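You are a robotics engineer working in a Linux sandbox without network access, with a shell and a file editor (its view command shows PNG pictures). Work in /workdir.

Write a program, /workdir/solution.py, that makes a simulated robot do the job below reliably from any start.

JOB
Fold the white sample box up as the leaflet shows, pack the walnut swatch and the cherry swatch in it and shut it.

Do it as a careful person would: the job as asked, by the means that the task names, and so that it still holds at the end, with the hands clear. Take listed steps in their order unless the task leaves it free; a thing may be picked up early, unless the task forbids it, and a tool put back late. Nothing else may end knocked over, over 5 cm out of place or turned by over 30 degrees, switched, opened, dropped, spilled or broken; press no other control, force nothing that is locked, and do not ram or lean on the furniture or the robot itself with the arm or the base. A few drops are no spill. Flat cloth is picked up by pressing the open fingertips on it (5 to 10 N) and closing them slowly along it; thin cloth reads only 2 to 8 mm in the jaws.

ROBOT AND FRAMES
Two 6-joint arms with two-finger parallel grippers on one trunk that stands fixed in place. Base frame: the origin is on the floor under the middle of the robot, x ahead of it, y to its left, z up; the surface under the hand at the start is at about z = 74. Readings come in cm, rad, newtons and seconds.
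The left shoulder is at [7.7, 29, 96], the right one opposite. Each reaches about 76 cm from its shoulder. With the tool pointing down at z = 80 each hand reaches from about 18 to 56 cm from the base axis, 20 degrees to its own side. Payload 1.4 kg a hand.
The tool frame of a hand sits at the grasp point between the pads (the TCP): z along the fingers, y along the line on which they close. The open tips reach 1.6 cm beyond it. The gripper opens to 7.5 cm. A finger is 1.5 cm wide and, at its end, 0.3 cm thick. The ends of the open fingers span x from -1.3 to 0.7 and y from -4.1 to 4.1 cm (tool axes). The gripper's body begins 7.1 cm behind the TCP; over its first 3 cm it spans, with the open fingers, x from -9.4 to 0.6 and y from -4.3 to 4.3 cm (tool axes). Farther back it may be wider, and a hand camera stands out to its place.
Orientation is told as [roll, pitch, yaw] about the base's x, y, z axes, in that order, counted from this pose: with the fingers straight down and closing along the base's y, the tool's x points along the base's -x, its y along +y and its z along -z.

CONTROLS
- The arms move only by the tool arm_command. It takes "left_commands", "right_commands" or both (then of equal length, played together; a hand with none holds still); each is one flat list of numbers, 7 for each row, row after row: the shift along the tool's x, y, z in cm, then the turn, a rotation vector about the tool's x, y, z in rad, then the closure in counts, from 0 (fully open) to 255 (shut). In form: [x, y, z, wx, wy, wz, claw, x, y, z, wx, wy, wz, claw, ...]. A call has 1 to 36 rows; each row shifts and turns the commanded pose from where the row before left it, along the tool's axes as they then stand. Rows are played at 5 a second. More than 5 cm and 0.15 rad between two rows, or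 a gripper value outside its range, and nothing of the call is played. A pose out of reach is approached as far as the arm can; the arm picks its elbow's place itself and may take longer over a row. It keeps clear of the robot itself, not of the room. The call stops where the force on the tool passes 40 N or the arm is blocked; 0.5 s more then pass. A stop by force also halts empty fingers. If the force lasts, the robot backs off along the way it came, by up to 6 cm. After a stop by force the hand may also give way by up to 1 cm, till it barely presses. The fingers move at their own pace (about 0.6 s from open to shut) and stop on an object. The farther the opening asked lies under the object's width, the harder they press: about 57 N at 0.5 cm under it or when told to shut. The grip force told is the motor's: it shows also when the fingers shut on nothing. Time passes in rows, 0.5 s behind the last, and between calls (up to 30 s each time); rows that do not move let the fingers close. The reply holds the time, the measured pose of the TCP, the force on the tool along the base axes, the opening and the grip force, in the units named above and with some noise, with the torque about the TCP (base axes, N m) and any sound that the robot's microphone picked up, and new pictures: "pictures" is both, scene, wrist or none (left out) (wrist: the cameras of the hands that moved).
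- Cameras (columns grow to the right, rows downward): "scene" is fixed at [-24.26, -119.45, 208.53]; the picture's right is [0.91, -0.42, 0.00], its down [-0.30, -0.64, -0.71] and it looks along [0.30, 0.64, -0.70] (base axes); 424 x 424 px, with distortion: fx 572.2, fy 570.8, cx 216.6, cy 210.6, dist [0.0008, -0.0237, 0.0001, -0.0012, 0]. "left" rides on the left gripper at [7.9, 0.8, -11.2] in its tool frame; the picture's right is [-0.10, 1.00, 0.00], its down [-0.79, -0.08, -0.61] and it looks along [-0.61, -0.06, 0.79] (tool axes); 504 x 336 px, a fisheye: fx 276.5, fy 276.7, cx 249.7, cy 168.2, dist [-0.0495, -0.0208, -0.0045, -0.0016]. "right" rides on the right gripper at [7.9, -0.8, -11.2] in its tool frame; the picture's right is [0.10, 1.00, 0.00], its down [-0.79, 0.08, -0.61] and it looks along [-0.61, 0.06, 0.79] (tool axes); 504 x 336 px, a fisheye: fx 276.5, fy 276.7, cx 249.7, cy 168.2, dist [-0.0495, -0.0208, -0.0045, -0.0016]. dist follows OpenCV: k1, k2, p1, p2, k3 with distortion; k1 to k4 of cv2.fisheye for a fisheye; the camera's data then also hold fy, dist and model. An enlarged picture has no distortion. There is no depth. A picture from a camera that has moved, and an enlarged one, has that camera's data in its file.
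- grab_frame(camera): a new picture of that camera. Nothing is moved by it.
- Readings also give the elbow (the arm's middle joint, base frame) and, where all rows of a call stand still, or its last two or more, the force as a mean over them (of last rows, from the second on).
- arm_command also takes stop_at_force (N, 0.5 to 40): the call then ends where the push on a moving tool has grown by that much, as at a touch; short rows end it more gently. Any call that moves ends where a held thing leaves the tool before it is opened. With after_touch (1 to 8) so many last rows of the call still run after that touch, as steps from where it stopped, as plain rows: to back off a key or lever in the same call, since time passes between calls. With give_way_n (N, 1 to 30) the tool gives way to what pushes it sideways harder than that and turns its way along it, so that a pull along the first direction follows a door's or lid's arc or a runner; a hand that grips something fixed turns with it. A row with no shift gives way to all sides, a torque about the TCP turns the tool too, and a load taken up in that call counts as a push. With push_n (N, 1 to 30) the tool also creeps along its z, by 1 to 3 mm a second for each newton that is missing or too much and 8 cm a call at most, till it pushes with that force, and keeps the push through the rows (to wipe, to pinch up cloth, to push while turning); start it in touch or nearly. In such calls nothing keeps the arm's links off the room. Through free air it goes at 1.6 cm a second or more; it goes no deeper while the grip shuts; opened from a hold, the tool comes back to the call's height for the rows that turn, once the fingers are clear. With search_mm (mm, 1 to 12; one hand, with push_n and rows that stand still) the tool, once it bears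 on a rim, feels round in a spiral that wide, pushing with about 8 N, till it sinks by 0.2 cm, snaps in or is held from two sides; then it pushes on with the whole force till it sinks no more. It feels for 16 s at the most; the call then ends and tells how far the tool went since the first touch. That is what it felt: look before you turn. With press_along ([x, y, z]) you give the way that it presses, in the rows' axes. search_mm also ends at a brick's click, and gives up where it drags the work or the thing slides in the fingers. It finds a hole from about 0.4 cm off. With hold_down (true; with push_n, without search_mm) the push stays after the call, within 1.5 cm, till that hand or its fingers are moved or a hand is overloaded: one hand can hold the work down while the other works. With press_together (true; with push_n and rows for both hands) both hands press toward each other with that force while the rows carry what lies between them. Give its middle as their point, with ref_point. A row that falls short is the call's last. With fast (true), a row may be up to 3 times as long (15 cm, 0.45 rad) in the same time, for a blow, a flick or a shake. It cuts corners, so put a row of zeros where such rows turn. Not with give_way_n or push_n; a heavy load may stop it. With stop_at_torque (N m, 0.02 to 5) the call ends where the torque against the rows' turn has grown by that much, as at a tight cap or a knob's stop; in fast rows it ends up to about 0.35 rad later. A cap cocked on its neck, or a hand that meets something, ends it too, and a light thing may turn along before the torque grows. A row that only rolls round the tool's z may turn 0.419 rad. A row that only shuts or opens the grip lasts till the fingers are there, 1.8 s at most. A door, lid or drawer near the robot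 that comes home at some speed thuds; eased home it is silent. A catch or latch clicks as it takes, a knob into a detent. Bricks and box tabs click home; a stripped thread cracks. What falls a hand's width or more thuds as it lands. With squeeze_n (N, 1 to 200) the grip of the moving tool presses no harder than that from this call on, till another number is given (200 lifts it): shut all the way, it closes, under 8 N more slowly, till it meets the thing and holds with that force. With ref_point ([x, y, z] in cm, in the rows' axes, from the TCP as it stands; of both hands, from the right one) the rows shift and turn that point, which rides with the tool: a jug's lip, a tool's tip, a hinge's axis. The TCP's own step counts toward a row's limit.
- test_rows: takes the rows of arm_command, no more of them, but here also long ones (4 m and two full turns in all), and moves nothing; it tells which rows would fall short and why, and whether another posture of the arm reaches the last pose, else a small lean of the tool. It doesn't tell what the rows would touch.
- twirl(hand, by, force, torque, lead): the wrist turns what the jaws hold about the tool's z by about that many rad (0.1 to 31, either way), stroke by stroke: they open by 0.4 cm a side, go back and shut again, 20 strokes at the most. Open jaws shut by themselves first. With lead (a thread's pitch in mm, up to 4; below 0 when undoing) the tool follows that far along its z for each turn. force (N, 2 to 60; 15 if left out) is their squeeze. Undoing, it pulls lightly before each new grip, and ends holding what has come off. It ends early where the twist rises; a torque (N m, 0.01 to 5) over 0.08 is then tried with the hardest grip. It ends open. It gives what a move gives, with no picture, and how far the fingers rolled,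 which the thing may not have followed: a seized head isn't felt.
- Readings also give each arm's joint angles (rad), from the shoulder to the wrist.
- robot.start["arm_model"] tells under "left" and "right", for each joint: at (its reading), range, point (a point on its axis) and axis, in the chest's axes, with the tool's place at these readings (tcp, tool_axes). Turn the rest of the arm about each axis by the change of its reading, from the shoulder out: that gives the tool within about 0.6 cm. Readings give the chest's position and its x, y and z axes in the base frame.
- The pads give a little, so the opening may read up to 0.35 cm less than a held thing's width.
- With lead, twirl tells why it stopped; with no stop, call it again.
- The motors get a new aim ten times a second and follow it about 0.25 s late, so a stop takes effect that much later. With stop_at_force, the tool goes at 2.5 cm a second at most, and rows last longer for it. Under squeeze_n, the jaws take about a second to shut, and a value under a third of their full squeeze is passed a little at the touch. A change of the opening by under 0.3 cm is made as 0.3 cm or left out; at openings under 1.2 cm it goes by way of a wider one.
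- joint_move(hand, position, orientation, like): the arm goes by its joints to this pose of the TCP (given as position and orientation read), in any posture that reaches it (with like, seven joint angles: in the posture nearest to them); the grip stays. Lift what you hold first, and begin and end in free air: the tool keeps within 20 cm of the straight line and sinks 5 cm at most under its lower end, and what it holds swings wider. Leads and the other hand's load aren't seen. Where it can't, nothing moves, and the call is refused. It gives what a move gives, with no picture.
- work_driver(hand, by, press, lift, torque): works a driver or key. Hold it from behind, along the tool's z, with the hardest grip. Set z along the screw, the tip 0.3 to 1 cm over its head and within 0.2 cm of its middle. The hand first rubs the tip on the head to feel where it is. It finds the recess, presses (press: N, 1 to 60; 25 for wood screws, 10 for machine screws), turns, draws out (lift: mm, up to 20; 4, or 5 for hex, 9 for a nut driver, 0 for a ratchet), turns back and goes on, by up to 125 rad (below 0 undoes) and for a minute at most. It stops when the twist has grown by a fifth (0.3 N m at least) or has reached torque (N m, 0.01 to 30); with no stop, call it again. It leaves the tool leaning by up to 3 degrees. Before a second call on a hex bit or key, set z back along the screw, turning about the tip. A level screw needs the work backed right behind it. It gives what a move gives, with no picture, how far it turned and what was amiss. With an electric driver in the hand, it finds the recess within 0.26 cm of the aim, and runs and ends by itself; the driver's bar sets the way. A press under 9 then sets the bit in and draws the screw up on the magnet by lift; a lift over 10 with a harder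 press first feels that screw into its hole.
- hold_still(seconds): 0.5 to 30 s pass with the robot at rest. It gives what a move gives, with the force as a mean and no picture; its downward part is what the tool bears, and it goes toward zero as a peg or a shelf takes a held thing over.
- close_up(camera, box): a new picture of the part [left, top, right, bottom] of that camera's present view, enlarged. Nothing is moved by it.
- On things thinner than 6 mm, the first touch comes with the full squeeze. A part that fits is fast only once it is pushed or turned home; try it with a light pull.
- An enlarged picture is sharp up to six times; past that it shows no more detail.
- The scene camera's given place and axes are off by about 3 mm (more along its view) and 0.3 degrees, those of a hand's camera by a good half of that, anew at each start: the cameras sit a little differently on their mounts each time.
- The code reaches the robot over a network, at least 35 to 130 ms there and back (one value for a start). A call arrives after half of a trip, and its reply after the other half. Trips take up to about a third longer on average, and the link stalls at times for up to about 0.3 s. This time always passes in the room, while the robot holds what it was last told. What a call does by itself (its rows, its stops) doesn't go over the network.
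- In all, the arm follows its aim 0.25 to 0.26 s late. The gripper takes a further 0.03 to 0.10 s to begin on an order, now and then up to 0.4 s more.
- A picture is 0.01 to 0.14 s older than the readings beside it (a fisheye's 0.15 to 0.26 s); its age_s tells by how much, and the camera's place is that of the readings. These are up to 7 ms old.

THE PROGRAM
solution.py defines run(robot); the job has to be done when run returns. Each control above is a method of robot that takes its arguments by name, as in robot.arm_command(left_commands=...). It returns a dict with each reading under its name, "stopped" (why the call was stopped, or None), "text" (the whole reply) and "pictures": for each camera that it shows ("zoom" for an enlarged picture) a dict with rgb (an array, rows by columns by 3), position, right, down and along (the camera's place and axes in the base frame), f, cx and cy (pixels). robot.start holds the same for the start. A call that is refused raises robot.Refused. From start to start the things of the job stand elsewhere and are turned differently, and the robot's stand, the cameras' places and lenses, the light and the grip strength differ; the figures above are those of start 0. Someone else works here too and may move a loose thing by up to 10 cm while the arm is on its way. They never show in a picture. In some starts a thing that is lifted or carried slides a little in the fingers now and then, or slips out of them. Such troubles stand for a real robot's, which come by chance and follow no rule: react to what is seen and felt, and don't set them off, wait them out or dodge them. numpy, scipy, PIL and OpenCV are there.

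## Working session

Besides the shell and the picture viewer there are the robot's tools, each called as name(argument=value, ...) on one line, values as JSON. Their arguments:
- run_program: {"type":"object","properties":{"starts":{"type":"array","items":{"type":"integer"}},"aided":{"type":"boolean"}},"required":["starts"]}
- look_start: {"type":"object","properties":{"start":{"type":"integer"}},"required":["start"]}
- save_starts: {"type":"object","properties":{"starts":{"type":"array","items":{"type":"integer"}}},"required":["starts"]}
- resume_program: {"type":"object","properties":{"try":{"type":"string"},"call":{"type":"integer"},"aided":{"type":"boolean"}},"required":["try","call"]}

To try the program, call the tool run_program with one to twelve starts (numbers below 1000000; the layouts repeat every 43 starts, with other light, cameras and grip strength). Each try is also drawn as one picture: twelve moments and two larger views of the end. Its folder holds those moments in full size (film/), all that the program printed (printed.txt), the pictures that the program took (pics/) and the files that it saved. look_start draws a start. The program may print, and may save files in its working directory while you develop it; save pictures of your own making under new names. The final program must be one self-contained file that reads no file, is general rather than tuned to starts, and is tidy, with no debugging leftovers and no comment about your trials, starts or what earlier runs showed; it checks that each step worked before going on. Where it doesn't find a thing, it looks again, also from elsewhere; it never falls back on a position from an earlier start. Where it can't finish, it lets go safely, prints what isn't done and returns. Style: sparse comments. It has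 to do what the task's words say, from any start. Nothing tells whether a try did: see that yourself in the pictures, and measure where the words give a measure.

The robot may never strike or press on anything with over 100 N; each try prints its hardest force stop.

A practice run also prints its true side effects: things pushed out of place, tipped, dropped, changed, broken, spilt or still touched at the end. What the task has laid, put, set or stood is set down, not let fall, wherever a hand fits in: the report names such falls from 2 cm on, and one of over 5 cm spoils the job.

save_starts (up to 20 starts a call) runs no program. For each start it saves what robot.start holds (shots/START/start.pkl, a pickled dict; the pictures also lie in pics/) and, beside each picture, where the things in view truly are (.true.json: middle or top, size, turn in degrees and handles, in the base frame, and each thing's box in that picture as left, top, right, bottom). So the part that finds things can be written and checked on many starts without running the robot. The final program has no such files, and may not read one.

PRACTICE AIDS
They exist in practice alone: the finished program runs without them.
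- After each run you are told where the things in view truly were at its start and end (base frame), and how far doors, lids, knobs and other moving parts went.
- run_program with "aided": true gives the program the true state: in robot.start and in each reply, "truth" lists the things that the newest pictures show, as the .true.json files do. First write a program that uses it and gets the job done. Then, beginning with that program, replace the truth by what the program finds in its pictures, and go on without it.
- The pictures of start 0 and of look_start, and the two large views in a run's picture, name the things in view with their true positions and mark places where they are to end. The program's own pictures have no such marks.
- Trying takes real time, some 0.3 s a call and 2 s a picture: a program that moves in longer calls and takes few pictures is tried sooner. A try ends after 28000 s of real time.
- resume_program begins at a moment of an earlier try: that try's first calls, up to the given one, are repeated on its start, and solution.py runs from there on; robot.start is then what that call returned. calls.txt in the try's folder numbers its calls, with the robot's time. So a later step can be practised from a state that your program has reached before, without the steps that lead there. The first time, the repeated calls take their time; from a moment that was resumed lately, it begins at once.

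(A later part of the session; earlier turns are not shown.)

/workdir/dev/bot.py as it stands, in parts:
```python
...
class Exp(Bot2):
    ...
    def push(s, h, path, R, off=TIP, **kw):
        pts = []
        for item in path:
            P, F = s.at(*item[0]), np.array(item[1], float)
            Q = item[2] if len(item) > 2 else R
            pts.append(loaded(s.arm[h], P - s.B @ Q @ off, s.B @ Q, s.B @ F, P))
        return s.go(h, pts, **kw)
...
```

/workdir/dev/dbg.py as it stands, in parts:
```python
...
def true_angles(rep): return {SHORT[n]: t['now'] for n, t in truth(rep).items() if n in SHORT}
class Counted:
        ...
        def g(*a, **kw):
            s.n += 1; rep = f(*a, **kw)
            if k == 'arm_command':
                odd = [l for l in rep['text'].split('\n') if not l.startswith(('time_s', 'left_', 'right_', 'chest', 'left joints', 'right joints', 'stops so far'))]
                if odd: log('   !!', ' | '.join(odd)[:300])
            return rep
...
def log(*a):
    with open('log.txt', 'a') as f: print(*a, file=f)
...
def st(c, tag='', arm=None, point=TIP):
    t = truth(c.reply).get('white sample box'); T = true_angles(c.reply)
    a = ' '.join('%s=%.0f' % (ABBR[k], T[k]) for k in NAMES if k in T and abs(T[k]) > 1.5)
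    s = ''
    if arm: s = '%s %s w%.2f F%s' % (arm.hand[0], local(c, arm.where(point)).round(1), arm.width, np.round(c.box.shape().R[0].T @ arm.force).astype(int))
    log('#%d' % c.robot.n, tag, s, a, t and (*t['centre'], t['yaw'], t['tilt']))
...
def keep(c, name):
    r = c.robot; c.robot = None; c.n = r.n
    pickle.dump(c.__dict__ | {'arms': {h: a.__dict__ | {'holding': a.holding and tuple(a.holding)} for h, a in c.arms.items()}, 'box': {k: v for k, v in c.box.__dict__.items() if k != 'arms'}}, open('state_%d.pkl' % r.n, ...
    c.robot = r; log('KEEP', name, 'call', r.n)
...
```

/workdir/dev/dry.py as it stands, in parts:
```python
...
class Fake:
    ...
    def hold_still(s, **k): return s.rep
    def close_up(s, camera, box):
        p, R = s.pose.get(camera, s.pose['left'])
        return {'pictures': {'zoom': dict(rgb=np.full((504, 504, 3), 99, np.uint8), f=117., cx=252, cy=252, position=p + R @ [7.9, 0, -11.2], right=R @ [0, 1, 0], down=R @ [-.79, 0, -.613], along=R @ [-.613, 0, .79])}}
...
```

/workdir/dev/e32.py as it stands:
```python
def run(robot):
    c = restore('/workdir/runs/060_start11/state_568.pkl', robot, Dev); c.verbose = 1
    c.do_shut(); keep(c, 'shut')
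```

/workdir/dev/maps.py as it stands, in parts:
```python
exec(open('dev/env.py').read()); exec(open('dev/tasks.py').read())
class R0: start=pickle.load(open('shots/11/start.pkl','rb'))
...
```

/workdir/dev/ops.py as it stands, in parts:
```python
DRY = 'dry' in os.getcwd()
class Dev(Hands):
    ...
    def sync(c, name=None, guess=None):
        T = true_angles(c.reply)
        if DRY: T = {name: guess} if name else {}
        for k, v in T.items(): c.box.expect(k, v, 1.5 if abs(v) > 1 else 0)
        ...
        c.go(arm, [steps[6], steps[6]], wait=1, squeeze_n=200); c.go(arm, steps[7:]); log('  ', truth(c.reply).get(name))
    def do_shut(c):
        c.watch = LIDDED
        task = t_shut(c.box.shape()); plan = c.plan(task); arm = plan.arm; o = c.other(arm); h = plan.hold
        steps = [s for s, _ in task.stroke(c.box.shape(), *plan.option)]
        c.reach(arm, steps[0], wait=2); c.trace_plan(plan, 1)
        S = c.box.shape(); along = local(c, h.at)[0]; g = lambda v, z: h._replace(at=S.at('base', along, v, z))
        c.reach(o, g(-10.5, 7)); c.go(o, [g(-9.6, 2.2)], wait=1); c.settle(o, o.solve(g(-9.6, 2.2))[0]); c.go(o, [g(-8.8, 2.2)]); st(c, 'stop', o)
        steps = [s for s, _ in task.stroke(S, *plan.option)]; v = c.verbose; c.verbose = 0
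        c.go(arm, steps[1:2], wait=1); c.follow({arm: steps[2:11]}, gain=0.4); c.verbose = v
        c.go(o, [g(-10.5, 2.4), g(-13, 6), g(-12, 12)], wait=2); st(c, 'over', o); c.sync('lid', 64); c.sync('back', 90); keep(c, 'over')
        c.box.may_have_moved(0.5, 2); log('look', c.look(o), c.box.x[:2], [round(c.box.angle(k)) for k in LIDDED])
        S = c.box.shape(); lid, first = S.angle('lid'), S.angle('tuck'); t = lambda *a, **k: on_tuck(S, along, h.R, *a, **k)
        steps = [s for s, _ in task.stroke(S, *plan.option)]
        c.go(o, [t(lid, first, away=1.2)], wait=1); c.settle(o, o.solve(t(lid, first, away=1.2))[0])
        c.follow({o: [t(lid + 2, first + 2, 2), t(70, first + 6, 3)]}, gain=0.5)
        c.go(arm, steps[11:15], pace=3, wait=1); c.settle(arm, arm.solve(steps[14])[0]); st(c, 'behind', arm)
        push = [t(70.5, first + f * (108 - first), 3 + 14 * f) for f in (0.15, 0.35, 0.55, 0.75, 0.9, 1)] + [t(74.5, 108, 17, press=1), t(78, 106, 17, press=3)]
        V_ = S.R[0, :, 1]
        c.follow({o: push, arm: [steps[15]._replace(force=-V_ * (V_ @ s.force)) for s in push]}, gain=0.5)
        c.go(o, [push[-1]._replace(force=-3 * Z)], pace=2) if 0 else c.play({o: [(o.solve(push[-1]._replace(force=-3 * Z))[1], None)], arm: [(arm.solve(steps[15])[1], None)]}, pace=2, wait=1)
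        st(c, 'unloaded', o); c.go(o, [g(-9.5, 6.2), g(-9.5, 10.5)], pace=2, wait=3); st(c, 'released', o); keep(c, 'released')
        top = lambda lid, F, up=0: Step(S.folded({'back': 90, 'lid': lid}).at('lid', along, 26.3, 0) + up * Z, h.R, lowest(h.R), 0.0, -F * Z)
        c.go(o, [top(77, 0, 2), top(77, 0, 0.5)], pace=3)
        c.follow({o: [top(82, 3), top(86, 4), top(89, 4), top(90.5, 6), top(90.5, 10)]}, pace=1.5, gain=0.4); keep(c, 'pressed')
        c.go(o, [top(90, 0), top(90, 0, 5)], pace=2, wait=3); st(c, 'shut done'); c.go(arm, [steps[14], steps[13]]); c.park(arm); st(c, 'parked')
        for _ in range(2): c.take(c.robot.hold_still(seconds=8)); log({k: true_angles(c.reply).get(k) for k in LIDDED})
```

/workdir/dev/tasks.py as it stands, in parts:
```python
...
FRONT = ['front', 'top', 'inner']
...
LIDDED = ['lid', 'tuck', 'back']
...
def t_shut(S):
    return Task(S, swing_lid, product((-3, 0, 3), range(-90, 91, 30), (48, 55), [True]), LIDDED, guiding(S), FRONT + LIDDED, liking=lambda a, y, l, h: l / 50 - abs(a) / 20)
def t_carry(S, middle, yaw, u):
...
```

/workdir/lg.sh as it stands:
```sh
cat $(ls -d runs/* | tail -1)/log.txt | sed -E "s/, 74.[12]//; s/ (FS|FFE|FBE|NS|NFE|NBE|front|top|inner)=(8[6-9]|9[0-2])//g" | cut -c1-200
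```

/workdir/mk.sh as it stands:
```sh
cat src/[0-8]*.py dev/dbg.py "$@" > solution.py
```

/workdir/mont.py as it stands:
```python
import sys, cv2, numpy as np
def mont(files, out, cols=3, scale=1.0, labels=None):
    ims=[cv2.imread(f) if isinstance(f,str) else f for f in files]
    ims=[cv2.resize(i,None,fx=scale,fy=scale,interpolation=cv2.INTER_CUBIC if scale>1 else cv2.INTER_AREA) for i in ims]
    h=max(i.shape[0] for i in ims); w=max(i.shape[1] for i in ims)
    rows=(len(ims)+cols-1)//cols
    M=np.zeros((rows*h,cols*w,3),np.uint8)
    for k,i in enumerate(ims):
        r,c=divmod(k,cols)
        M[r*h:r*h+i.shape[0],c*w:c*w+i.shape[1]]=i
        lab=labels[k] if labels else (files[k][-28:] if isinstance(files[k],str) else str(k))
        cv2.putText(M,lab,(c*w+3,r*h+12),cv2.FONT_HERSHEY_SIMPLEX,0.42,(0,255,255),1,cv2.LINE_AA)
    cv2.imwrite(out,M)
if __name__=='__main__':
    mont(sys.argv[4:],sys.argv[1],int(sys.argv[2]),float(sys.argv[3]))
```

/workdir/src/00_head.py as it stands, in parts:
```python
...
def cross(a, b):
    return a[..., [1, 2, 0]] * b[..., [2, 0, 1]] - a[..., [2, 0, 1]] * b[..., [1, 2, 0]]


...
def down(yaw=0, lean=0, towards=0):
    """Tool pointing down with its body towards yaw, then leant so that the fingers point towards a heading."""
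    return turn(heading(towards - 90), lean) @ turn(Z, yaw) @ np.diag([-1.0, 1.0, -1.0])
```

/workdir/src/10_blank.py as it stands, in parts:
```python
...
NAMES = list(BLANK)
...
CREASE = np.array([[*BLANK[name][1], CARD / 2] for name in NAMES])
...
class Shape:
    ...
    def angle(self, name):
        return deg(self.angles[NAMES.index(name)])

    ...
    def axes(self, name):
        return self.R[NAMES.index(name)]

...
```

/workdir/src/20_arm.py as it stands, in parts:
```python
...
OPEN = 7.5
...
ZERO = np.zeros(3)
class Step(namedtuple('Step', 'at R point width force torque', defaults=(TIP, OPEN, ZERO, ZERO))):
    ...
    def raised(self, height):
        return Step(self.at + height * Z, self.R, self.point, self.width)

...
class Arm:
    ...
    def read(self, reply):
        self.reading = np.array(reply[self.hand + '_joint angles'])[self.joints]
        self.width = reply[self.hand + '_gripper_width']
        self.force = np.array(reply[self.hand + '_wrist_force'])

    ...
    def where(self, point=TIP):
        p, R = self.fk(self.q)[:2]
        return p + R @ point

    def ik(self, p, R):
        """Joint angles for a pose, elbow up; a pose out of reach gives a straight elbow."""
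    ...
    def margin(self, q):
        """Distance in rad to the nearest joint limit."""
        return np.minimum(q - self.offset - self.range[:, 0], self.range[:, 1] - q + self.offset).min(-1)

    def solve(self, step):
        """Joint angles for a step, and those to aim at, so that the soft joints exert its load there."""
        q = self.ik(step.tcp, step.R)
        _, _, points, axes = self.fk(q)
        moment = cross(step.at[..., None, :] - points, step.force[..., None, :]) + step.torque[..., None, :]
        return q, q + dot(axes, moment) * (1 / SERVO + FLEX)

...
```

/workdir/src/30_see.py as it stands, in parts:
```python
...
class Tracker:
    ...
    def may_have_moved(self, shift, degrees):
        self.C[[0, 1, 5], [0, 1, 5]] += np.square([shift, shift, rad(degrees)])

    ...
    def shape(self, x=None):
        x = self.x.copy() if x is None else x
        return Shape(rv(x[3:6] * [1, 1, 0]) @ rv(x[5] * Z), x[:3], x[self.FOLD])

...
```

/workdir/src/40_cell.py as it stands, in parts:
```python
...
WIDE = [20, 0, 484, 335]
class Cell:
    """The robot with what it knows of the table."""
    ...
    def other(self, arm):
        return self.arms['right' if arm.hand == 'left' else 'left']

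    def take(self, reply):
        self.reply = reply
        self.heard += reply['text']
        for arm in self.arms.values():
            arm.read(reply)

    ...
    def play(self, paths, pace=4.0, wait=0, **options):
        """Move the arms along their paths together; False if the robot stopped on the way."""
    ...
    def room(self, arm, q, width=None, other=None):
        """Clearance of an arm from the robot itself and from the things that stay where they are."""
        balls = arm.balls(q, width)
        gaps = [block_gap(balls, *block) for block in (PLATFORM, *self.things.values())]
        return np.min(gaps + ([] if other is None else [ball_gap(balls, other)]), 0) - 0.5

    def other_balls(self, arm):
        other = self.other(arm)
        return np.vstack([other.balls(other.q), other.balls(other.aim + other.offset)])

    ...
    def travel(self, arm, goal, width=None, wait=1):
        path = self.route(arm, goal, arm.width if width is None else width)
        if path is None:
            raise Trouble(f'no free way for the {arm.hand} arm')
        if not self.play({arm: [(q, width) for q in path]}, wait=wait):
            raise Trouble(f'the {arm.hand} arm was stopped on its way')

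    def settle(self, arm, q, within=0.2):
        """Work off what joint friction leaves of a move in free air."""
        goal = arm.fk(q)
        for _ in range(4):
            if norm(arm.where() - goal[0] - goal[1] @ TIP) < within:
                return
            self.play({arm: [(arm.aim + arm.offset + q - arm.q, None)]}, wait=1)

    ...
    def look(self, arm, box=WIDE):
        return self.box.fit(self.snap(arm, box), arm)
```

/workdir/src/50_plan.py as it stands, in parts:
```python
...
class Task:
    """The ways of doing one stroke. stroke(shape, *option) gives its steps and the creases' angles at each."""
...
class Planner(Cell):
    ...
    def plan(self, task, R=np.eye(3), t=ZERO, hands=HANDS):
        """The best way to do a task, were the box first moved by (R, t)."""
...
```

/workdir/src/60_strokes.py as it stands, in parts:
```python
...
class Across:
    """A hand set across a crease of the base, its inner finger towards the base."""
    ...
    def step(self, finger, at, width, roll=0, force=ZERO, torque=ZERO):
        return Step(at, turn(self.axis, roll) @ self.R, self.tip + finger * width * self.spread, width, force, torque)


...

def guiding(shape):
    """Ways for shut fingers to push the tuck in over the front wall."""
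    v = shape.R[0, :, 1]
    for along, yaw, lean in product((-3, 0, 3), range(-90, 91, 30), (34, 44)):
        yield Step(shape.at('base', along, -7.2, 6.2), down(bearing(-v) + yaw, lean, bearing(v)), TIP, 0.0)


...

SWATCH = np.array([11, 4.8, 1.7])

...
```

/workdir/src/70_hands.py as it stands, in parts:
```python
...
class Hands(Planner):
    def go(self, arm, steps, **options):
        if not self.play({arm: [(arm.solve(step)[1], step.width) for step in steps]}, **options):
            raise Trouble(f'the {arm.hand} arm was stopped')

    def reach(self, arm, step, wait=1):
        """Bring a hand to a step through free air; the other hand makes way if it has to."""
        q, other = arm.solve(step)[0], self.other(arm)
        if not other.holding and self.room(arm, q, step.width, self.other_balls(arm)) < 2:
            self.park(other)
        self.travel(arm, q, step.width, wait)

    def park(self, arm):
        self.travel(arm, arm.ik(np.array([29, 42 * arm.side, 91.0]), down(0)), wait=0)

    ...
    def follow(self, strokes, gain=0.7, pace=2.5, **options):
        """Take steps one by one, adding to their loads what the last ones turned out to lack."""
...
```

```bash
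cd /workdir; sh lg.sh | sed 's/ FW=95//; s/ NW=9.//'
```

```text
  plan left (0, -60, 55, True) merit 1.50 (array([-3., -7.,  6.]), -90, 34) look 1.00 [41.44 -8.92] 0.3
#573 stop r [-3. -9.  2.] w0.00 F[ 0 -1 -1] back=34 tuck=53 (42.1, -8.4, 1.0, 0)
#584 over r [ -3.4 -12.1  11.4] w0.00 F[2 1 0] back=90 lid=62 tuck=53 (42.2, -8.8, 0.0, 0)
KEEP over call 584
look 0.7868020304568528 [41.45 -8.92] [62, 53, 92]
    r at [-2.9 -7.5 10.9] lag [-0.1  0.  -0.1] F [ 0.  1. -1.] ff [-0.  0. -1.] w0.0 lid=63 tuck=54 back=90 (42.2, -8.8, 0.0)
    r at [-2.9 -7.7  9. ] lag [-0.1 -0.3 -0.1] F [-0.  0. -1.] ff [-0.  1. -1.] w0.0 lid=70 tuck=60 back=90 (42.2, -8.6, 0.0)
#595 behind l [0.  9.7 3.2] w0.00 F[ 1 -1 -1] back=90 lid=70 tuck=59 (42.2, -8.6, 0.0, 0)
    r at [-3.  -7.5  8.9] lag [-0.  -0.4 -0.3] F [-0.  1. -0.] ff [ 0.  2. -1.] w0.0 lid=71 tuck=60 back=90 (42.2, -8.7, 0.0)
    l at [-0.6  8.2  3.8] lag [ 0.6  0.3 -0.3] F [ 0. -1. -0.] ff [ 0. -2.  0.] w0.0 lid=71 tuck=60 back=90 (42.2, -8.7, 0.0)
    r at [-2.9 -7.4  8.6] lag [-0.1 -0.3 -0.2] F [-0.  2. -1.] ff [ 0.  4. -2.] w0.0 lid=72 tuck=62 back=90 (42.3, -8.7, -1.0)
    l at [-0.5  8.1  3.9] lag [ 0.5  0.4 -0.4] F [ 0. -2. -0.] ff [-0. -4.  0.] w0.0 lid=72 tuck=62 back=90 (42.3, -8.7, -1.0)
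    r at [-2.9 -7.3  8.2] lag [-0.1  0.1 -0.1] F [ 0.  5. -3.] ff [ 0.  5. -2.] w0.0 lid=73 tuck=68 back=90 (42.3, -8.7, -1.0)
    l at [-0.4  8.   3.9] lag [ 0.4  0.5 -0.4] F [ 0. -3. -0.] ff [ 0. -5. -0.] w0.0 lid=73 tuck=68 back=90 (42.3, -8.7, -1.0)
    r at [-3.  -6.9  8.1] lag [-0.  -0.1 -0.2] F [ 0.  6. -3.] ff [ 0.  6. -2.] w0.0 lid=78 tuck=69 back=88 (42.3, -8.8, -1.0)
    l at [-0.3  8.2  3.9] lag [ 0.3  0.3 -0.4] F [ 1. -4. -1.] ff [ 0. -6. -0.] w0.0 lid=78 tuck=69 back=88 (42.3, -8.8, -1.0)
    r at [-3.2 -6.7  7.8] lag [0.2 0.1 0. ] F [ 1.  8. -4.] ff [-0.  7. -2.] w0.0 lid=81 tuck=66 back=86 (42.2, -8.8, -2.0)
    l at [-0.1  8.3  3.9] lag [ 0.1  0.2 -0.4] F [ 0. -6. -1.] ff [ 0. -7.  0.] w0.0 lid=81 tuck=66 back=86 (42.2, -8.8, -2.0)
    r at [-3.2 -6.7  7.8] lag [0.2 0.3 0.1] F [ 1. 10. -5.] ff [ 0.  8. -2.] w0.0 lid=81 tuck=66 back=86 (42.2, -8.8, -3.0)
    l at [-0.   8.3  3.9] lag [ 0.   0.2 -0.4] F [ 0. -7. -1.] ff [-0. -8.  0.] w0.0 lid=81 tuck=66 back=86 (42.2, -8.8, -3.0)
    r at [-3.3 -6.9  6.9] lag [ 0.3  0.3 -0.1] F [ 1. 11. -5.] ff [-0.  8. -3.] w0.0 lid=84 tuck=62 back=86 (42.2, -8.7, -3.0)
    l at [-0.1  8.3  3.9] lag [ 0.1  0.2 -0.4] F [ 0. -7. -1.] ff [-0. -8.  0.] w0.0 lid=84 tuck=62 back=86 (42.2, -8.7, -3.0)
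    r at [-3.2 -6.9  5.9] lag [0.2 0.2 0.1] F [ 1. 10. -5.] ff [ 0.  8. -4.] w0.0 lid=89 tuck=37 back=87 (42.2, -8.7, -3.0)
    l at [-0.   8.3  3.9] lag [ 0.   0.2 -0.4] F [ 0. -7. -2.] ff [ 0. -8.  0.] w0.0 lid=89 tuck=37 back=87 (42.2, -8.7, -3.0)
#604 unloaded r [-3.3 -7.4  5.5] w0.00 F[-1 -1  3] back=87 lid=89 tuck=37 FW=94 (42.2, -8.7, -3.0, 0)
#605 released r [-3.4 -9.4  9.8] w0.00 F[1 0 0] back=64 lid=52 tuck=47 FW=94 (42.2, -10.0, -2.0, 0)
KEEP released call 605
    r at [-3.5 -5.3  6.1] lag [0.5 0.2 0.7] F [ 0. -1. -0.] ff [-0. -0. -3.] w0.0 lid=52 tuck=47 back=63 (42.2, -10.0, -2.0)
    r at [-3.4 -5.6  5.2] lag [0.4 0.4 0.8] F [ 0. -0. -0.] ff [-0. -0. -4.] w0.0 lid=52 tuck=47 back=63 (42.2, -10.0, -2.0)
    r at [-3.3 -5.6  4.5] lag [0.3 0.3 0.7] F [ 0. -1.  1.] ff [-0. -0. -4.] w0.0 lid=52 tuck=47 back=63 (42.2, -10.0, -2.0)
    r at [-3.5 -5.8  4. ] lag [0.5 0.5 0.9] F [ 0. -0. -1.] ff [-0. -0. -6.] w0.0 lid=52 tuck=47 back=63 (42.2, -10.0, -2.0)
    r at [-3.5 -5.8  3.9] lag [0.5 0.5 1. ] F [ 0. -0. -4.] ff [ -0.  -0. -10.] w0.0 lid=52 tuck=47 back=63 (42.2, -10.0, -2.0)
KEEP pressed call 611
#612 shut done  back=63 lid=51 tuck=47 FW=94 (42.2, -10.0, -2.0, 0)
#614 parked  back=51 lid=50 tuck=47 FW=94 (42.2, -10.0, -2.0, 0)
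{'lid': 50.4, 'tuck': 46.6, 'back': 51.0}
{'lid': 50.4, 'tuck': 46.6, 'back': 51.0}
KEEP shut call 616
```

```bash
cd /workdir; python3 - <<'E'
s=open('src/60_strokes.py').read()
a=s.index("def guiding"); b=s.index("SWATCH =")
s=s[:a]+'''def tuck_in(shape, along, body, pitch):
    """The outer pad holds the lid down by its tuck, bends the tuck in over the front wall and lowers it."""
    hand, u = Across(shape, 'front', along, body, pitch), shape.R[0, :, 0]
    lid, first = shape.angle('lid'), shape.angle('tuck')

    def carrying(lid, tuck, moment=0.0, away=0.0, press=0.0):
        folds = {'back': 90, 'lid': lid, 'tuck': tuck}
        folded = shape.folded(folds)
        at = folded.at('tuck', along, 28.13 + 2.6, 0)
        levers = [cross(u, at - folded.at(name, along, CREASE[NAMES.index(name), 1])) for name in ('lid', 'tuck')]
        force = np.linalg.solve([*levers, u], [11, moment, 0]) - press * Z if moment else ZERO
        return hand.step(hand.OUTER, at - away * folded.axes('tuck')[:, 2], OPEN, -14, force), folds

    steps = [carrying(lid, first, away=3), carrying(lid, first, away=1), carrying(lid + 2, first + 2, 2), carrying(69, first + 6, 3)]
    steps += [carrying(69 + 2 * f, first + 6 + f * (102 - first), 3 + 14 * f) for f in (0.12, 0.3, 0.5, 0.7, 0.88, 1)]
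    steps += [carrying(74.5, 107, 17, press=1), carrying(79, 104, 16, press=3)]
    last, folds = steps[-1]
    after = last._replace(at=last.at + 1.5 * hand.out + 0.5 * Z, force=ZERO)
    return steps + [(step, folds) for step in (last._replace(force=-3 * Z), after, after.raised(5))]


'''+s[b:]
open('src/60_strokes.py','w').write(s)
s=open('dev/tasks.py').read()
s=s.replace("[True]), LIDDED, guiding(S), FRONT + LIDDED, liking","[True]), LIDDED, liking")
s+='''
def t_tuck(S):
    return Task(S, tuck_in, product((-3, 0, 3), (1, -1), (-28, -14, 0, 14, 28)), FRONT + LIDDED, liking=lambda a, b, p: -abs(p) / 40 - abs(a) / 10)
'''
open('dev/tasks.py','w').write(s)
s=open('dev/ops.py').read()
a=s.index("    def do_shut")
s=s[:a]+'''    def do_shut(c):
        c.watch = LIDDED; S = c.box.shape()
        task = t_shut(S); plan = c.plan(task, hands=['left']); arm = plan.arm; o = c.other(arm)
        two = c.plan(t_tuck(S.folded({'back': 90, 'lid': 62})), hands=['right']); log(plan.option, plan.merit, two.option, two.merit)
        steps = [s for s, _ in task.stroke(S, *plan.option)]
        c.reach(arm, steps[0], wait=0)
        hand = Across(S, 'front', *two.option); g = lambda v, z, w=0.0, roll=-35: hand.step(hand.OUTER, S.at('base', two.option[0], v, z), w, roll)
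        c.reach(o, g(-10.5, 7)); c.go(o, [g(-9.6, 2.2)], wait=1); c.settle(o, o.solve(g(-9.6, 2.2))[0]); c.go(o, [g(-8.7, 2.2)]); st(c, 'stop', o)
        v = c.verbose; c.verbose = 0
        c.go(arm, steps[1:2], wait=1); c.follow({arm: steps[2:11]}, gain=0.4); c.verbose = v
        c.sync('lid', 64); c.sync('back', 90); push = [s for s, _ in tuck_in(c.box.shape(), *two.option)]
        c.go(o, [g(-11, 2.4), g(-14, 7), g(-13, 13), push[0]], wait=2); st(c, 'over', o); keep(c, 'over')
        c.box.may_have_moved(0.5, 2); log('look', c.look(o), c.box.x[:2], [round(c.box.angle(k)) for k in LIDDED])
        S = c.box.shape(); steps = [s for s, _ in task.stroke(S, *plan.option)]; push = [s for s, _ in tuck_in(S, *two.option)]
        c.go(o, push[1:2], wait=1); c.settle(o, o.solve(push[1])[0])
        c.follow({o: push[2:4]}, gain=0.5)
        c.go(arm, steps[11:15], pace=3, wait=1); c.settle(arm, arm.solve(steps[14])[0]); st(c, 'behind', arm)
        V_ = S.R[0, :, 1]
        c.follow({o: push[4:-3], arm: [steps[15]._replace(force=-V_ * (V_ @ s.force)) for s in push[4:-3]]}, gain=0.5)
        c.play({o: [(o.solve(push[-3])[1], None)], arm: [(arm.solve(steps[15])[1], None)]}, pace=2, wait=1)
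        st(c, 'unloaded', o); keep(c, 'unloaded'); c.go(o, push[-2:-1], pace=2, wait=3); st(c, 'released', o); c.go(o, push[-1:], pace=2, wait=1); st(c, 'up', o); keep(c, 'released')
        assert DRY or true_angles(c.reply)['lid'] > 72
        top = lambda lid, F, up=0: hand.step(0, S.folded({'back': 90, 'lid': lid}).at('lid', two.option[0], 26.3, 0) + up * Z, 0.0, -14, -F * Z)
        c.go(o, [top(77, 0, 2), top(77, 0, 2), top(77, 0, 0.5)], pace=3)
        c.follow({o: [top(82, 3), top(86, 4), top(89, 4), top(90.5, 6), top(90.5, 10)]}, pace=1.5, gain=0.4); keep(c, 'pressed')
        c.go(o, [top(90, 0), top(90, 0, 5)], pace=2, wait=3); st(c, 'shut done'); c.go(arm, [steps[14], steps[13]]); c.park(arm); st(c, 'parked')
        for _ in range(2): c.take(c.robot.hold_still(seconds=8)); log({k: true_angles(c.reply).get(k) for k in LIDDED})
'''
open('dev/ops.py','w').write(s)
E
sh mk.sh dev/tasks.py dev/ops.py dev/e32.py && python3 - 060_start11/state_568.pkl < dev/dry.py; head -1 /tmp/dry/log.txt
```

```text
41
lines;
(0, -90, 55, True) 1.5 (0, -1, 0) 1.5
```

resume_program(try="060_start11", call=568, aided=true)

```text
start 11: the program ran to its end; ended at 953 s after 48 calls; force stops 0; side effects: none; picture: runs/062_start11/film.png
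truly, at the start (base frame, cm): white sample box middle [41.9, 12.7, 74.1], turned -3.0 degrees; walnut swatch middle [37.3, -25.7, 74.8], turned -38.0 degrees; white sample box inside top [41.9, 12.9, 74.3], turned -3.0 degrees; cherry swatch middle [58.8, -20.7, 74.8], turned 63.0 degrees; white sample box left side middle [29.9, 13.2, 74.1], turned to 0.0 degrees (shut 90.0, open 0.0); white sample box left front ear middle [29.5, 2.5, 74.1], turned to -0.0 degrees (shut 90.0, open 0.0); white sample box left back ear middle [30.4, 23.7, 74.1], turned to 0.0 degrees (shut 90.0, open 0.0); white sample box front wall middle [41.5, 2.2, 74.1], turned to -0.0 degrees (shut 90.0, open 0.0); white sample box back wall middle [42.4, 23.2, 74.1], turned to -0.0 degrees (shut 90.0, open 0.0); white sample box wall top middle [41.3, -0.5, 74.1], turned to -0.0 degrees (shut 90.0, open 0.0); white sample box inner wall middle [41.2, -3.2, 74.1], turned to 0.0 degrees (shut 90.0, open 0.0); white sample box left lid wing middle [31.9, 34.0, 74.1], turned to 0.0 degrees (shut 90.0, open 0.0); white sample box right side middle [53.9, 12.1, 74.1], turned to 0.0 degrees (shut 90.0, open 0.0); white sample box lid middle [42.8, 33.2, 74.1], turned to 0.0 degrees (shut 90.0, open 0.0); white sample box right front ear middle [53.4, 1.4, 74.1], turned to -0.0 degrees (shut 90.0, open 0.0); white sample box right back ear middle [54.4, 22.6, 74.1], turned to 0.0 degrees (shut 90.0, open 0.0)
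truly, at the end (base frame, cm): white sample box middle [41.9, -9.7, 74.1], turned 1.0 degrees; white sample box inside top [41.9, -9.5, 74.3], turned 1.0 degrees; white sample box wall top middle [42.0, -17.6, 78.8], turned to 90.6 degrees (shut 90.0, open 0.0); white sample box lid middle [41.9, -9.1, 78.5], turned to 94.2 degrees (shut 90.0, open 0.0); white sample box inner wall middle [42.0, -17.2, 76.5], turned to 88.5 degrees (shut 90.0, open 0.0); white sample box lid flap middle [42.0, -16.8, 76.3], turned to 85.6 degrees (shut 90.0, open 0.0); white sample box front wall middle [42.0, -17.9, 76.5], turned to 89.4 degrees (shut 90.0, open 0.0); white sample box left front ear middle [35.2, -17.6, 76.5], turned to 89.6 degrees (shut 90.0, open 0.0); white sample box left lid wing middle [32.7, -9.4, 76.7], turned to 90.0 degrees (shut 90.0, open 0.0); white sample box left side middle [32.2, -9.8, 76.5], turned to 89.6 degrees (shut 90.0, open 0.0); white sample box right side middle [51.6, -9.6, 76.5], turned to 89.6 degrees (shut 90.0, open 0.0); white sample box back wall middle [41.8, -1.5, 76.5], turned to 88.2 degrees (shut 90.0, open 0.0); white sample box left back ear middle [34.8, -1.9, 76.5], turned to 89.4 degrees (shut 90.0, open 0.0)
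truly, parts that move: white sample box left side turns from 90 (shut) to 0 (open) degrees: 0 at the start, 0 to 89.6 on the way, 89.6 at the end; white sample box left front ear turns from 90 (shut) to 0 (open) degrees: -0 at the start, -0 to 89.6 on the way, 89.6 at the end; white sample box left back ear turns from 90 (shut) to 0 (open) degrees: 0 at the start, 0 to 90.1 on the way, 89.4 at the end; white sample box front wall turns from 90 (shut) to 0 (open) degrees: -0 at the start, -0 to 89.4 on the way, 89.4 at the end; white sample box back wall turns from 90 (shut) to 0 (open) degrees: -0 at the start, -0 to 90.5 on the way, 88.2 at the end; white sample box wall top turns from 90 (shut) to 0 (open) degrees: -0 at the start, -0 to 90.7 on the way, 90.6 at the end; white sample box inner wall turns from 90 (shut) to 0 (open) degrees: 0 at the start, 0 to 88.5 on the way, 88.5 at the end; white sample box left lid wing turns from 90 (shut) to 0 (open) degrees: 0 at the start, 0 to 90 on the way, 90 at the end
```

```bash
cd /workdir; sh lg.sh | sed 's/ FW=95//; s/ NW=9.//' | grep -v "^    l at"
```

```text
(0, -90, 55, True) 1.5 (0, -1, 0) 1.5
#575 stop r [-0.1 -8.8  2. ] w0.00 F[ 0 -1  0] tuck=53 (42.1, -8.4, 1.0, 0)
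#586 over r [-0.2 -5.4 13.5] w7.49 F[ 1  0 -1] back=90 lid=63 tuck=53 (42.1, -8.9, 1.0, 0)
KEEP over call 586
look 0.7168141592920354 [41.47 -9.43] [62, 53, 90]
    r at [ 0.3 -8.2 11. ] lag [-0.3  0.3 -0.6] F [-0.  0. -2.] ff [ 0.  0. -1.] w7.5 lid=64 tuck=53 back=90 (42.1, -8.9, 1.0)
    r at [ 0.5 -8.   9.5] lag [-0.5 -0.2 -0.6] F [-1.  1. -4.] ff [ 0.  1. -1.] w7.5 lid=66 tuck=55 back=90 (42.1, -8.8, 1.0)
#594 behind l [-0.1  9.8  3.4] w0.00 F[-1  1  0] back=90 lid=66 tuck=58 (42.1, -8.8, 1.0, 0)
    r at [ 0.3 -7.7  8.8] lag [-0.3 -0.4 -0.3] F [-0.  1. -1.] ff [ 0.  2. -1.] w7.5 lid=68 tuck=65 back=89 (42.0, -8.8, 1.0)
    r at [ 0.3 -7.5  8.4] lag [-0.3 -0.3 -0.2] F [-1.  2. -2.] ff [-0.  3. -1.] w7.5 lid=68 tuck=73 back=89 (42.0, -8.8, 1.0)
    r at [ 0.2 -7.2  7.7] lag [-0.2 -0.2  0.1] F [-1.  2. -1.] ff [-0.  4. -1.] w7.5 lid=69 tuck=84 back=90 (42.0, -8.9, 0.0)
    r at [ 0.3 -6.7  7.7] lag [-0.3 -0.4 -0.1] F [-1.  3. -1.] ff [-0.  5. -2.] w7.5 lid=69 tuck=96 back=89 (42.0, -8.9, 0.0)
    r at [ 0.2 -6.1  7.3] lag [-0.2 -0.6  0. ] F [-1.  4. -1.] ff [ 0.  6. -2.] w7.5 lid=70 tuck=107 back=89 (42.0, -8.9, 0.0)
    r at [ 0.2 -5.7  7.3] lag [-0.2 -0.7 -0.1] F [-1.  4. -1.] ff [ 0.  6. -2.] w7.5 lid=70 tuck=114 back=89 (42.0, -8.9, 0.0)
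    r at [ 0.2 -5.8  6.5] lag [-0.2 -0.8 -0.2] F [-1.  4. -2.] ff [-0.  6. -2.] w7.5 lid=73 tuck=116 back=89 (42.0, -8.9, 0.0)
    r at [ 0.2 -6.1  4.8] lag [-0.2 -0.7  0.4] F [-0.  4. -2.] ff [ 0.  6. -4.] w7.5 lid=80 tuck=115 back=89 (42.1, -9.0, 0.0)
#603 unloaded r [ 0.2 -3.3  5.4] w7.50 F[0 0 1] back=88 lid=82 tuck=96 (42.1, -9.0, 0.0, 0)
KEEP unloaded call 603
#604 released r [-0.1 -4.3  5.8] w7.49 F[3 1 0] back=86 lid=82 tuck=91 (41.9, -9.7, 1.0, 0)
#605 up r [-0.5 -4.5 10.6] w7.49 F[-1  0 -1] back=86 lid=82 tuck=91 (41.9, -9.7, 1.0, 0)
KEEP released call 605
    r at [-0.1 -5.   6.9] lag [ 0.1 -0.1  0. ] F [ 0.  0. -3.] ff [-0. -0. -3.] w0.0 lid=85 tuck=91 back=86 (41.9, -9.7, 1.0)
    r at [-0.1 -5.2  5.6] lag [ 0.1 -0.   0.3] F [-0. -0. -2.] ff [-0. -0. -4.] w0.0 lid=89 tuck=89 back=87 (41.9, -9.7, 1.0)
    r at [-0.1 -5.2  5.2] lag [ 0.1 -0.   0.1] F [-0. -0. -2.] ff [-0. -0. -4.] w0.0 lid=92 tuck=88 back=87 (41.9, -9.7, 1.0)
    r at [-0.2 -5.4  4.3] lag [0.2 0.2 0.6] F [ 0. -0. -3.] ff [-0. -0. -6.] w0.0 lid=94 tuck=86 back=89 (41.9, -9.7, 1.0)
    r at [-0.2 -5.5  4.2] lag [0.2 0.2 0.6] F [-0. -0. -6.] ff [ -0.  -0. -10.] w0.0 lid=94 tuck=86 back=89 (41.9, -9.7, 1.0)
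KEEP pressed call 611
#612 shut done  back=88 lid=94 tuck=86 FW=94 (41.9, -9.7, 1.0, 0)
#614 parked  back=88 lid=94 tuck=86 FW=94 (41.9, -9.7, 1.0, 0)
{'lid': 94.2, 'tuck': 85.6, 'back': 88.2}
{'lid': 94.2, 'tuck': 85.6, 'back': 88.2}
KEEP shut call 616
```

```bash
cd /workdir; cp -r src old/src_v2; cp dev/ops.py dev/tasks.py old/src_v2/; python3 - <<'E'
import json,glob,pickle,collections,numpy as np
names=collections.Counter(); 
for s in range(40):
    T={}
    for f in sorted(glob.glob(f'shots/{s}/pics/*.true.json')):
        d=json.load(open(f)); d=d if isinstance(d,list) else d['things']
        for t in d: T.setdefault(t['name'],t)
    for n in T:
        if 'sample box' not in n: names[n]+=1
    st=pickle.load(open(f'shots/{s}/start.pkl','rb')); sc=st['pictures']['scene']
    g=lambda n: (' '.join('%.0f'%v for v in (*T[n]['centre'][:2],T[n]['yaw']))) if n in T else '-'
    b=T.get('white sample box',{})
    print(s,'box',g('white sample box'),b.get('centre',[0]*3)[2],'| W',g('walnut swatch'),'| C',g('cherry swatch'),'| L',g('leaflet'),'| hands',np.round(st['left_position']).astype(int)[:2],np.round(st['right_position']).astype(int))
print(names); print(T['leaflet'])
E
```

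```text
0 box 34 13 -25 74.1 | W 20 -18 130 | C 42 -18 57 | L - | hands [31 12] [ 33 -52  95]
1 box 37 28 27 74.1 | W 22 -15 -48 | C 24 7 144 | L - | hands [37 33] [27 -1 95]
2 box 41 11 -29 74.1 | W 34 -26 -171 | C 37 -14 152 | L - | hands [32 11] [ 24 -49  97]
3 box 51 5 7 74.1 | W 36 -19 -137 | C 50 -21 -44 | L - | hands [28 44] [ 24 -48 101]
4 box 32 4 -8 74.1 | W 25 -23 -11 | C 58 -11 -110 | L - | hands [27  5] [ 37 -19  95]
5 box 36 24 38 74.1 | W 25 -10 90 | C 38 -14 -125 | L - | hands [29 27] [27 -2 95]
6 box 44 20 -18 74.1 | W 47 -24 53 | C 58 -10 140 | L - | hands [31 11] [ 33 -52  95]
7 box 41 9 -18 74.1 | W 34 -21 62 | C 57 -15 -67 | L - | hands [32  9] [ 32 -53  95]
8 box 38 -2 -7 74.1 | W 33 -30 -140 | C 60 -27 103 | L - | hands [30 40] [ 31 -24  99]
9 box 45 -2 -30 74.1 | W 41 -34 160 | C 60 -26 -142 | L - | hands [27  5] [ 36 -31  95]
10 box 34 4 -5 74.1 | W 30 -25 166 | C 60 -24 -180 | L - | hands [27  3] [ 38 -24  95]
11 box 42 13 -3 74.1 | W 37 -26 -38 | C 59 -21 63 | L - | hands [31 12] [ 32 -54  95]
12 box 28 6 -6 74.1 | W 36 -20 55 | C 49 -21 146 | L - | hands [27  5] [ 33 -21  95]
13 box 34 25 -2 74.1 | W 32 -2 87 | C 45 -9 -22 | L - | hands [37 30] [ 31 -39  95]
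14 box 26 15 25 74.1 | W 22 -16 142 | C 37 -13 -108 | L 58 35 -78 | hands [31 11] [ 25 -10 102]
15 box 48 12 -7 74.1 | W 45 -23 -33 | C 60 -16 -135 | L - | hands [33 52] [ 26 -47 100]
16 box 38 4 -4 74.1 | W 24 -32 -159 | C 40 -26 27 | L - | hands [31 39] [ 26 -29  95]
17 box 37 12 -7 74.1 | W 26 -20 129 | C 40 -23 -127 | L - | hands [26 10] [ 30 -14 101]
18 box 32 14 14 74.1 | W 25 -18 115 | C 42 -12 100 | L - | hands [31 12] [ 30 -15  98]
19 box 30 7 -17 74.1 | W 28 -28 -122 | C 41 -18 -37 | L - | hands [26  6] [ 32 -23  99]
20 box 38 19 -5 74.1 | W 44 -11 -78 | C 66 -7 -146 | L - | hands [29 17] [ 29 -42 100]
21 box 30 14 2 74.1 | W 32 -14 -158 | C 38 -31 -14 | L - | hands [30 15] [ 30 -14  99]
22 box 37 -1 18 74.1 | W 23 -27 59 | C 49 -24 -160 | L - | hands [27  2] [ 33 -29  95]
23 box 38 17 -4 74.1 | W 37 -12 -171 | C 53 -22 -125 | L - | hands [35 18] [32 -8 95]
24 box 48 10 7 74.1 | W 35 -14 155 | C 48 -22 -46 | L - | hands [33 52] [ 26 -47  99]
25 box 25 4 5 74.1 | W 36 -29 -106 | C 44 -12 -179 | L - | hands [32  7] [ 32 -22  98]
26 box 36 8 -29 74.1 | W 29 -22 -48 | C 54 -20 -127 | L - | hands [32 11] [ 25 -48 102]
27 box 30 16 10 74.1 | W 22 -10 -105 | C 46 -16 173 | L - | hands [32 23] [ 29 -43  99]
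28 box 39 23 -4 74.1 | W 34 -9 2 | C 52 -4 -17 | L - | hands [33 30] [ 30 -40  97]
29 box 37 10 1 74.1 | W 21 -15 103 | C 41 -21 104 | L - | hands [31 11] [ 36 -16  95]
30 box 44 14 28 74.1 | W 26 -6 -90 | C 56 -16 -175 | L - | hands [35 18] [ 34 -51  95]
31 box 32 12 3 74.1 | W 55 4 -140 | C 51 -15 4 | L - | hands [36 16] [ 28 -44  97]
32 box 40 19 13 74.1 | W 50 -8 -12 | C 38 -18 -31 | L - | hands [38 24] [ 36 -48  95]
33 box 32 15 22 74.1 | W 23 -22 -92 | C 42 -17 -95 | L - | hands [32 11] [ 35 -17  95]
34 box 34 26 15 74.1 | W 28 -9 -98 | C 43 1 88 | L - | hands [29 26] [ 31 -38  95]
35 box 46 12 16 74.1 | W 39 -32 -40 | C 56 -25 47 | L - | hands [25 11] [ 31 -54  95]
36 box 32 5 -10 74.1 | W 21 -33 53 | C 34 -27 125 | L - | hands [27  5] [ 37 -35  95]
37 box 49 18 25 74.1 | W 33 -7 -136 | C 51 -17 117 | L - | hands [30 15] [ 36 -49  95]
38 box 28 12 -16 74.1 | W 24 -10 -25 | C 38 -14 -27 | L 60 9 -81 | hands [36 16] [ 32 -10  95]
39 box 41 13 10 74.1 | W 42 -14 11 | C 59 -27 176 | L - | hands [36 16] [ 33 -52  95]
Counter({'walnut swatch': 40, 'cherry swatch': 40, 'leaflet': 2})Traceback (most recent call last):
  File "<stdin>", line 14, in <module>
KeyError: 'leaflet'
```

```bash
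cd /workdir && python3 mont.py view/a.png 7 0.5 $(for s in $(seq 0 34); do ls shots/$s/pics/000_scene.png; done)
```

```text
(no output)
```

View /workdir/view/a.png

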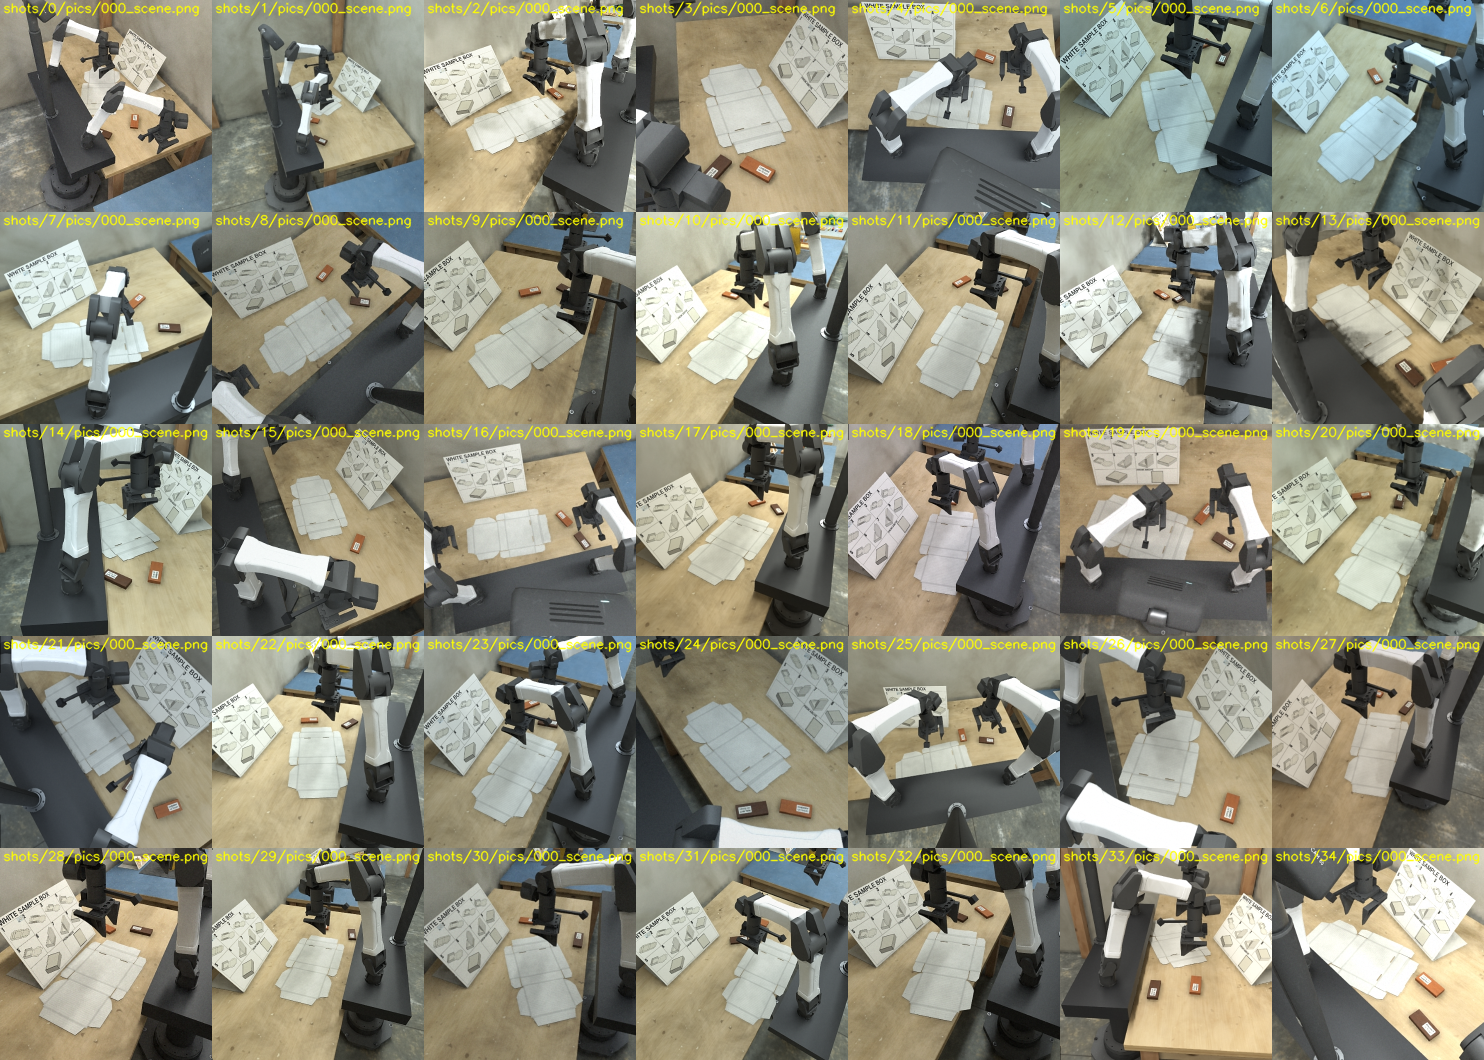

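```bash
cd /workdir && cat > dev/e33.py <<'E'
def run(robot):
    c = Cell(Counted(robot)); t0 = time.time()
    views = []
    for x, y, z, yaw, lean in ((27, 30, 99, 0, 12), (30, 26, 104, -12, 38), (35, 34, 96, -85, 8), (35, 14, 96, 70, 8)):
        for arm in sorted(c.arms.values(), key=lambda a: -a.side * a.where()[1]):
            s = arm.side
            q = arm.ik(np.array([x, s * y, z * 1.]), down(s * yaw, lean, s * yaw))
            if y < 20:
                c.travel(c.other(arm), c.other(arm).ik(np.array([30, -s * 42, 93.]), down(0)))
            log(arm.hand, '%.2f %.1f' % (arm.margin(q), c.room(arm, q, None, c.other_balls(arm))))
            c.travel(arm, q, wait=2)
            pic = c.robot.close_up(camera=arm.hand, box=WIDE)['pictures']['zoom']
            views.append((arm.hand, pic, {k: v for k, v in c.reply.items() if k != 'pictures'}))
    for arm in c.arms.values(): c.travel(arm, arm.ik(np.array([30, arm.side * 45, 93.]), down(0)))
    scene = c.robot.close_up(camera='scene', box=[0, 0, 424, 424])
    pickle.dump((views, scene), open('survey.pkl', 'wb')); log('time', time.time() - t0)
E
sh mk.sh dev/e33.py; for s in 0 1 3 14; do python3 - $s < dev/dry.py; done; cat /tmp/dry/log.txt
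```

```text
10
lines;
10
lines;
10
lines;
10
lines;
left 0.34 13.8
right 0.34 13.8
left 0.59 18.4
right 0.59 18.4
left 0.28 15.2
right 0.28 15.2
left 0.24 15.4
right 0.24 15.4
time 0.11821103096008301
```

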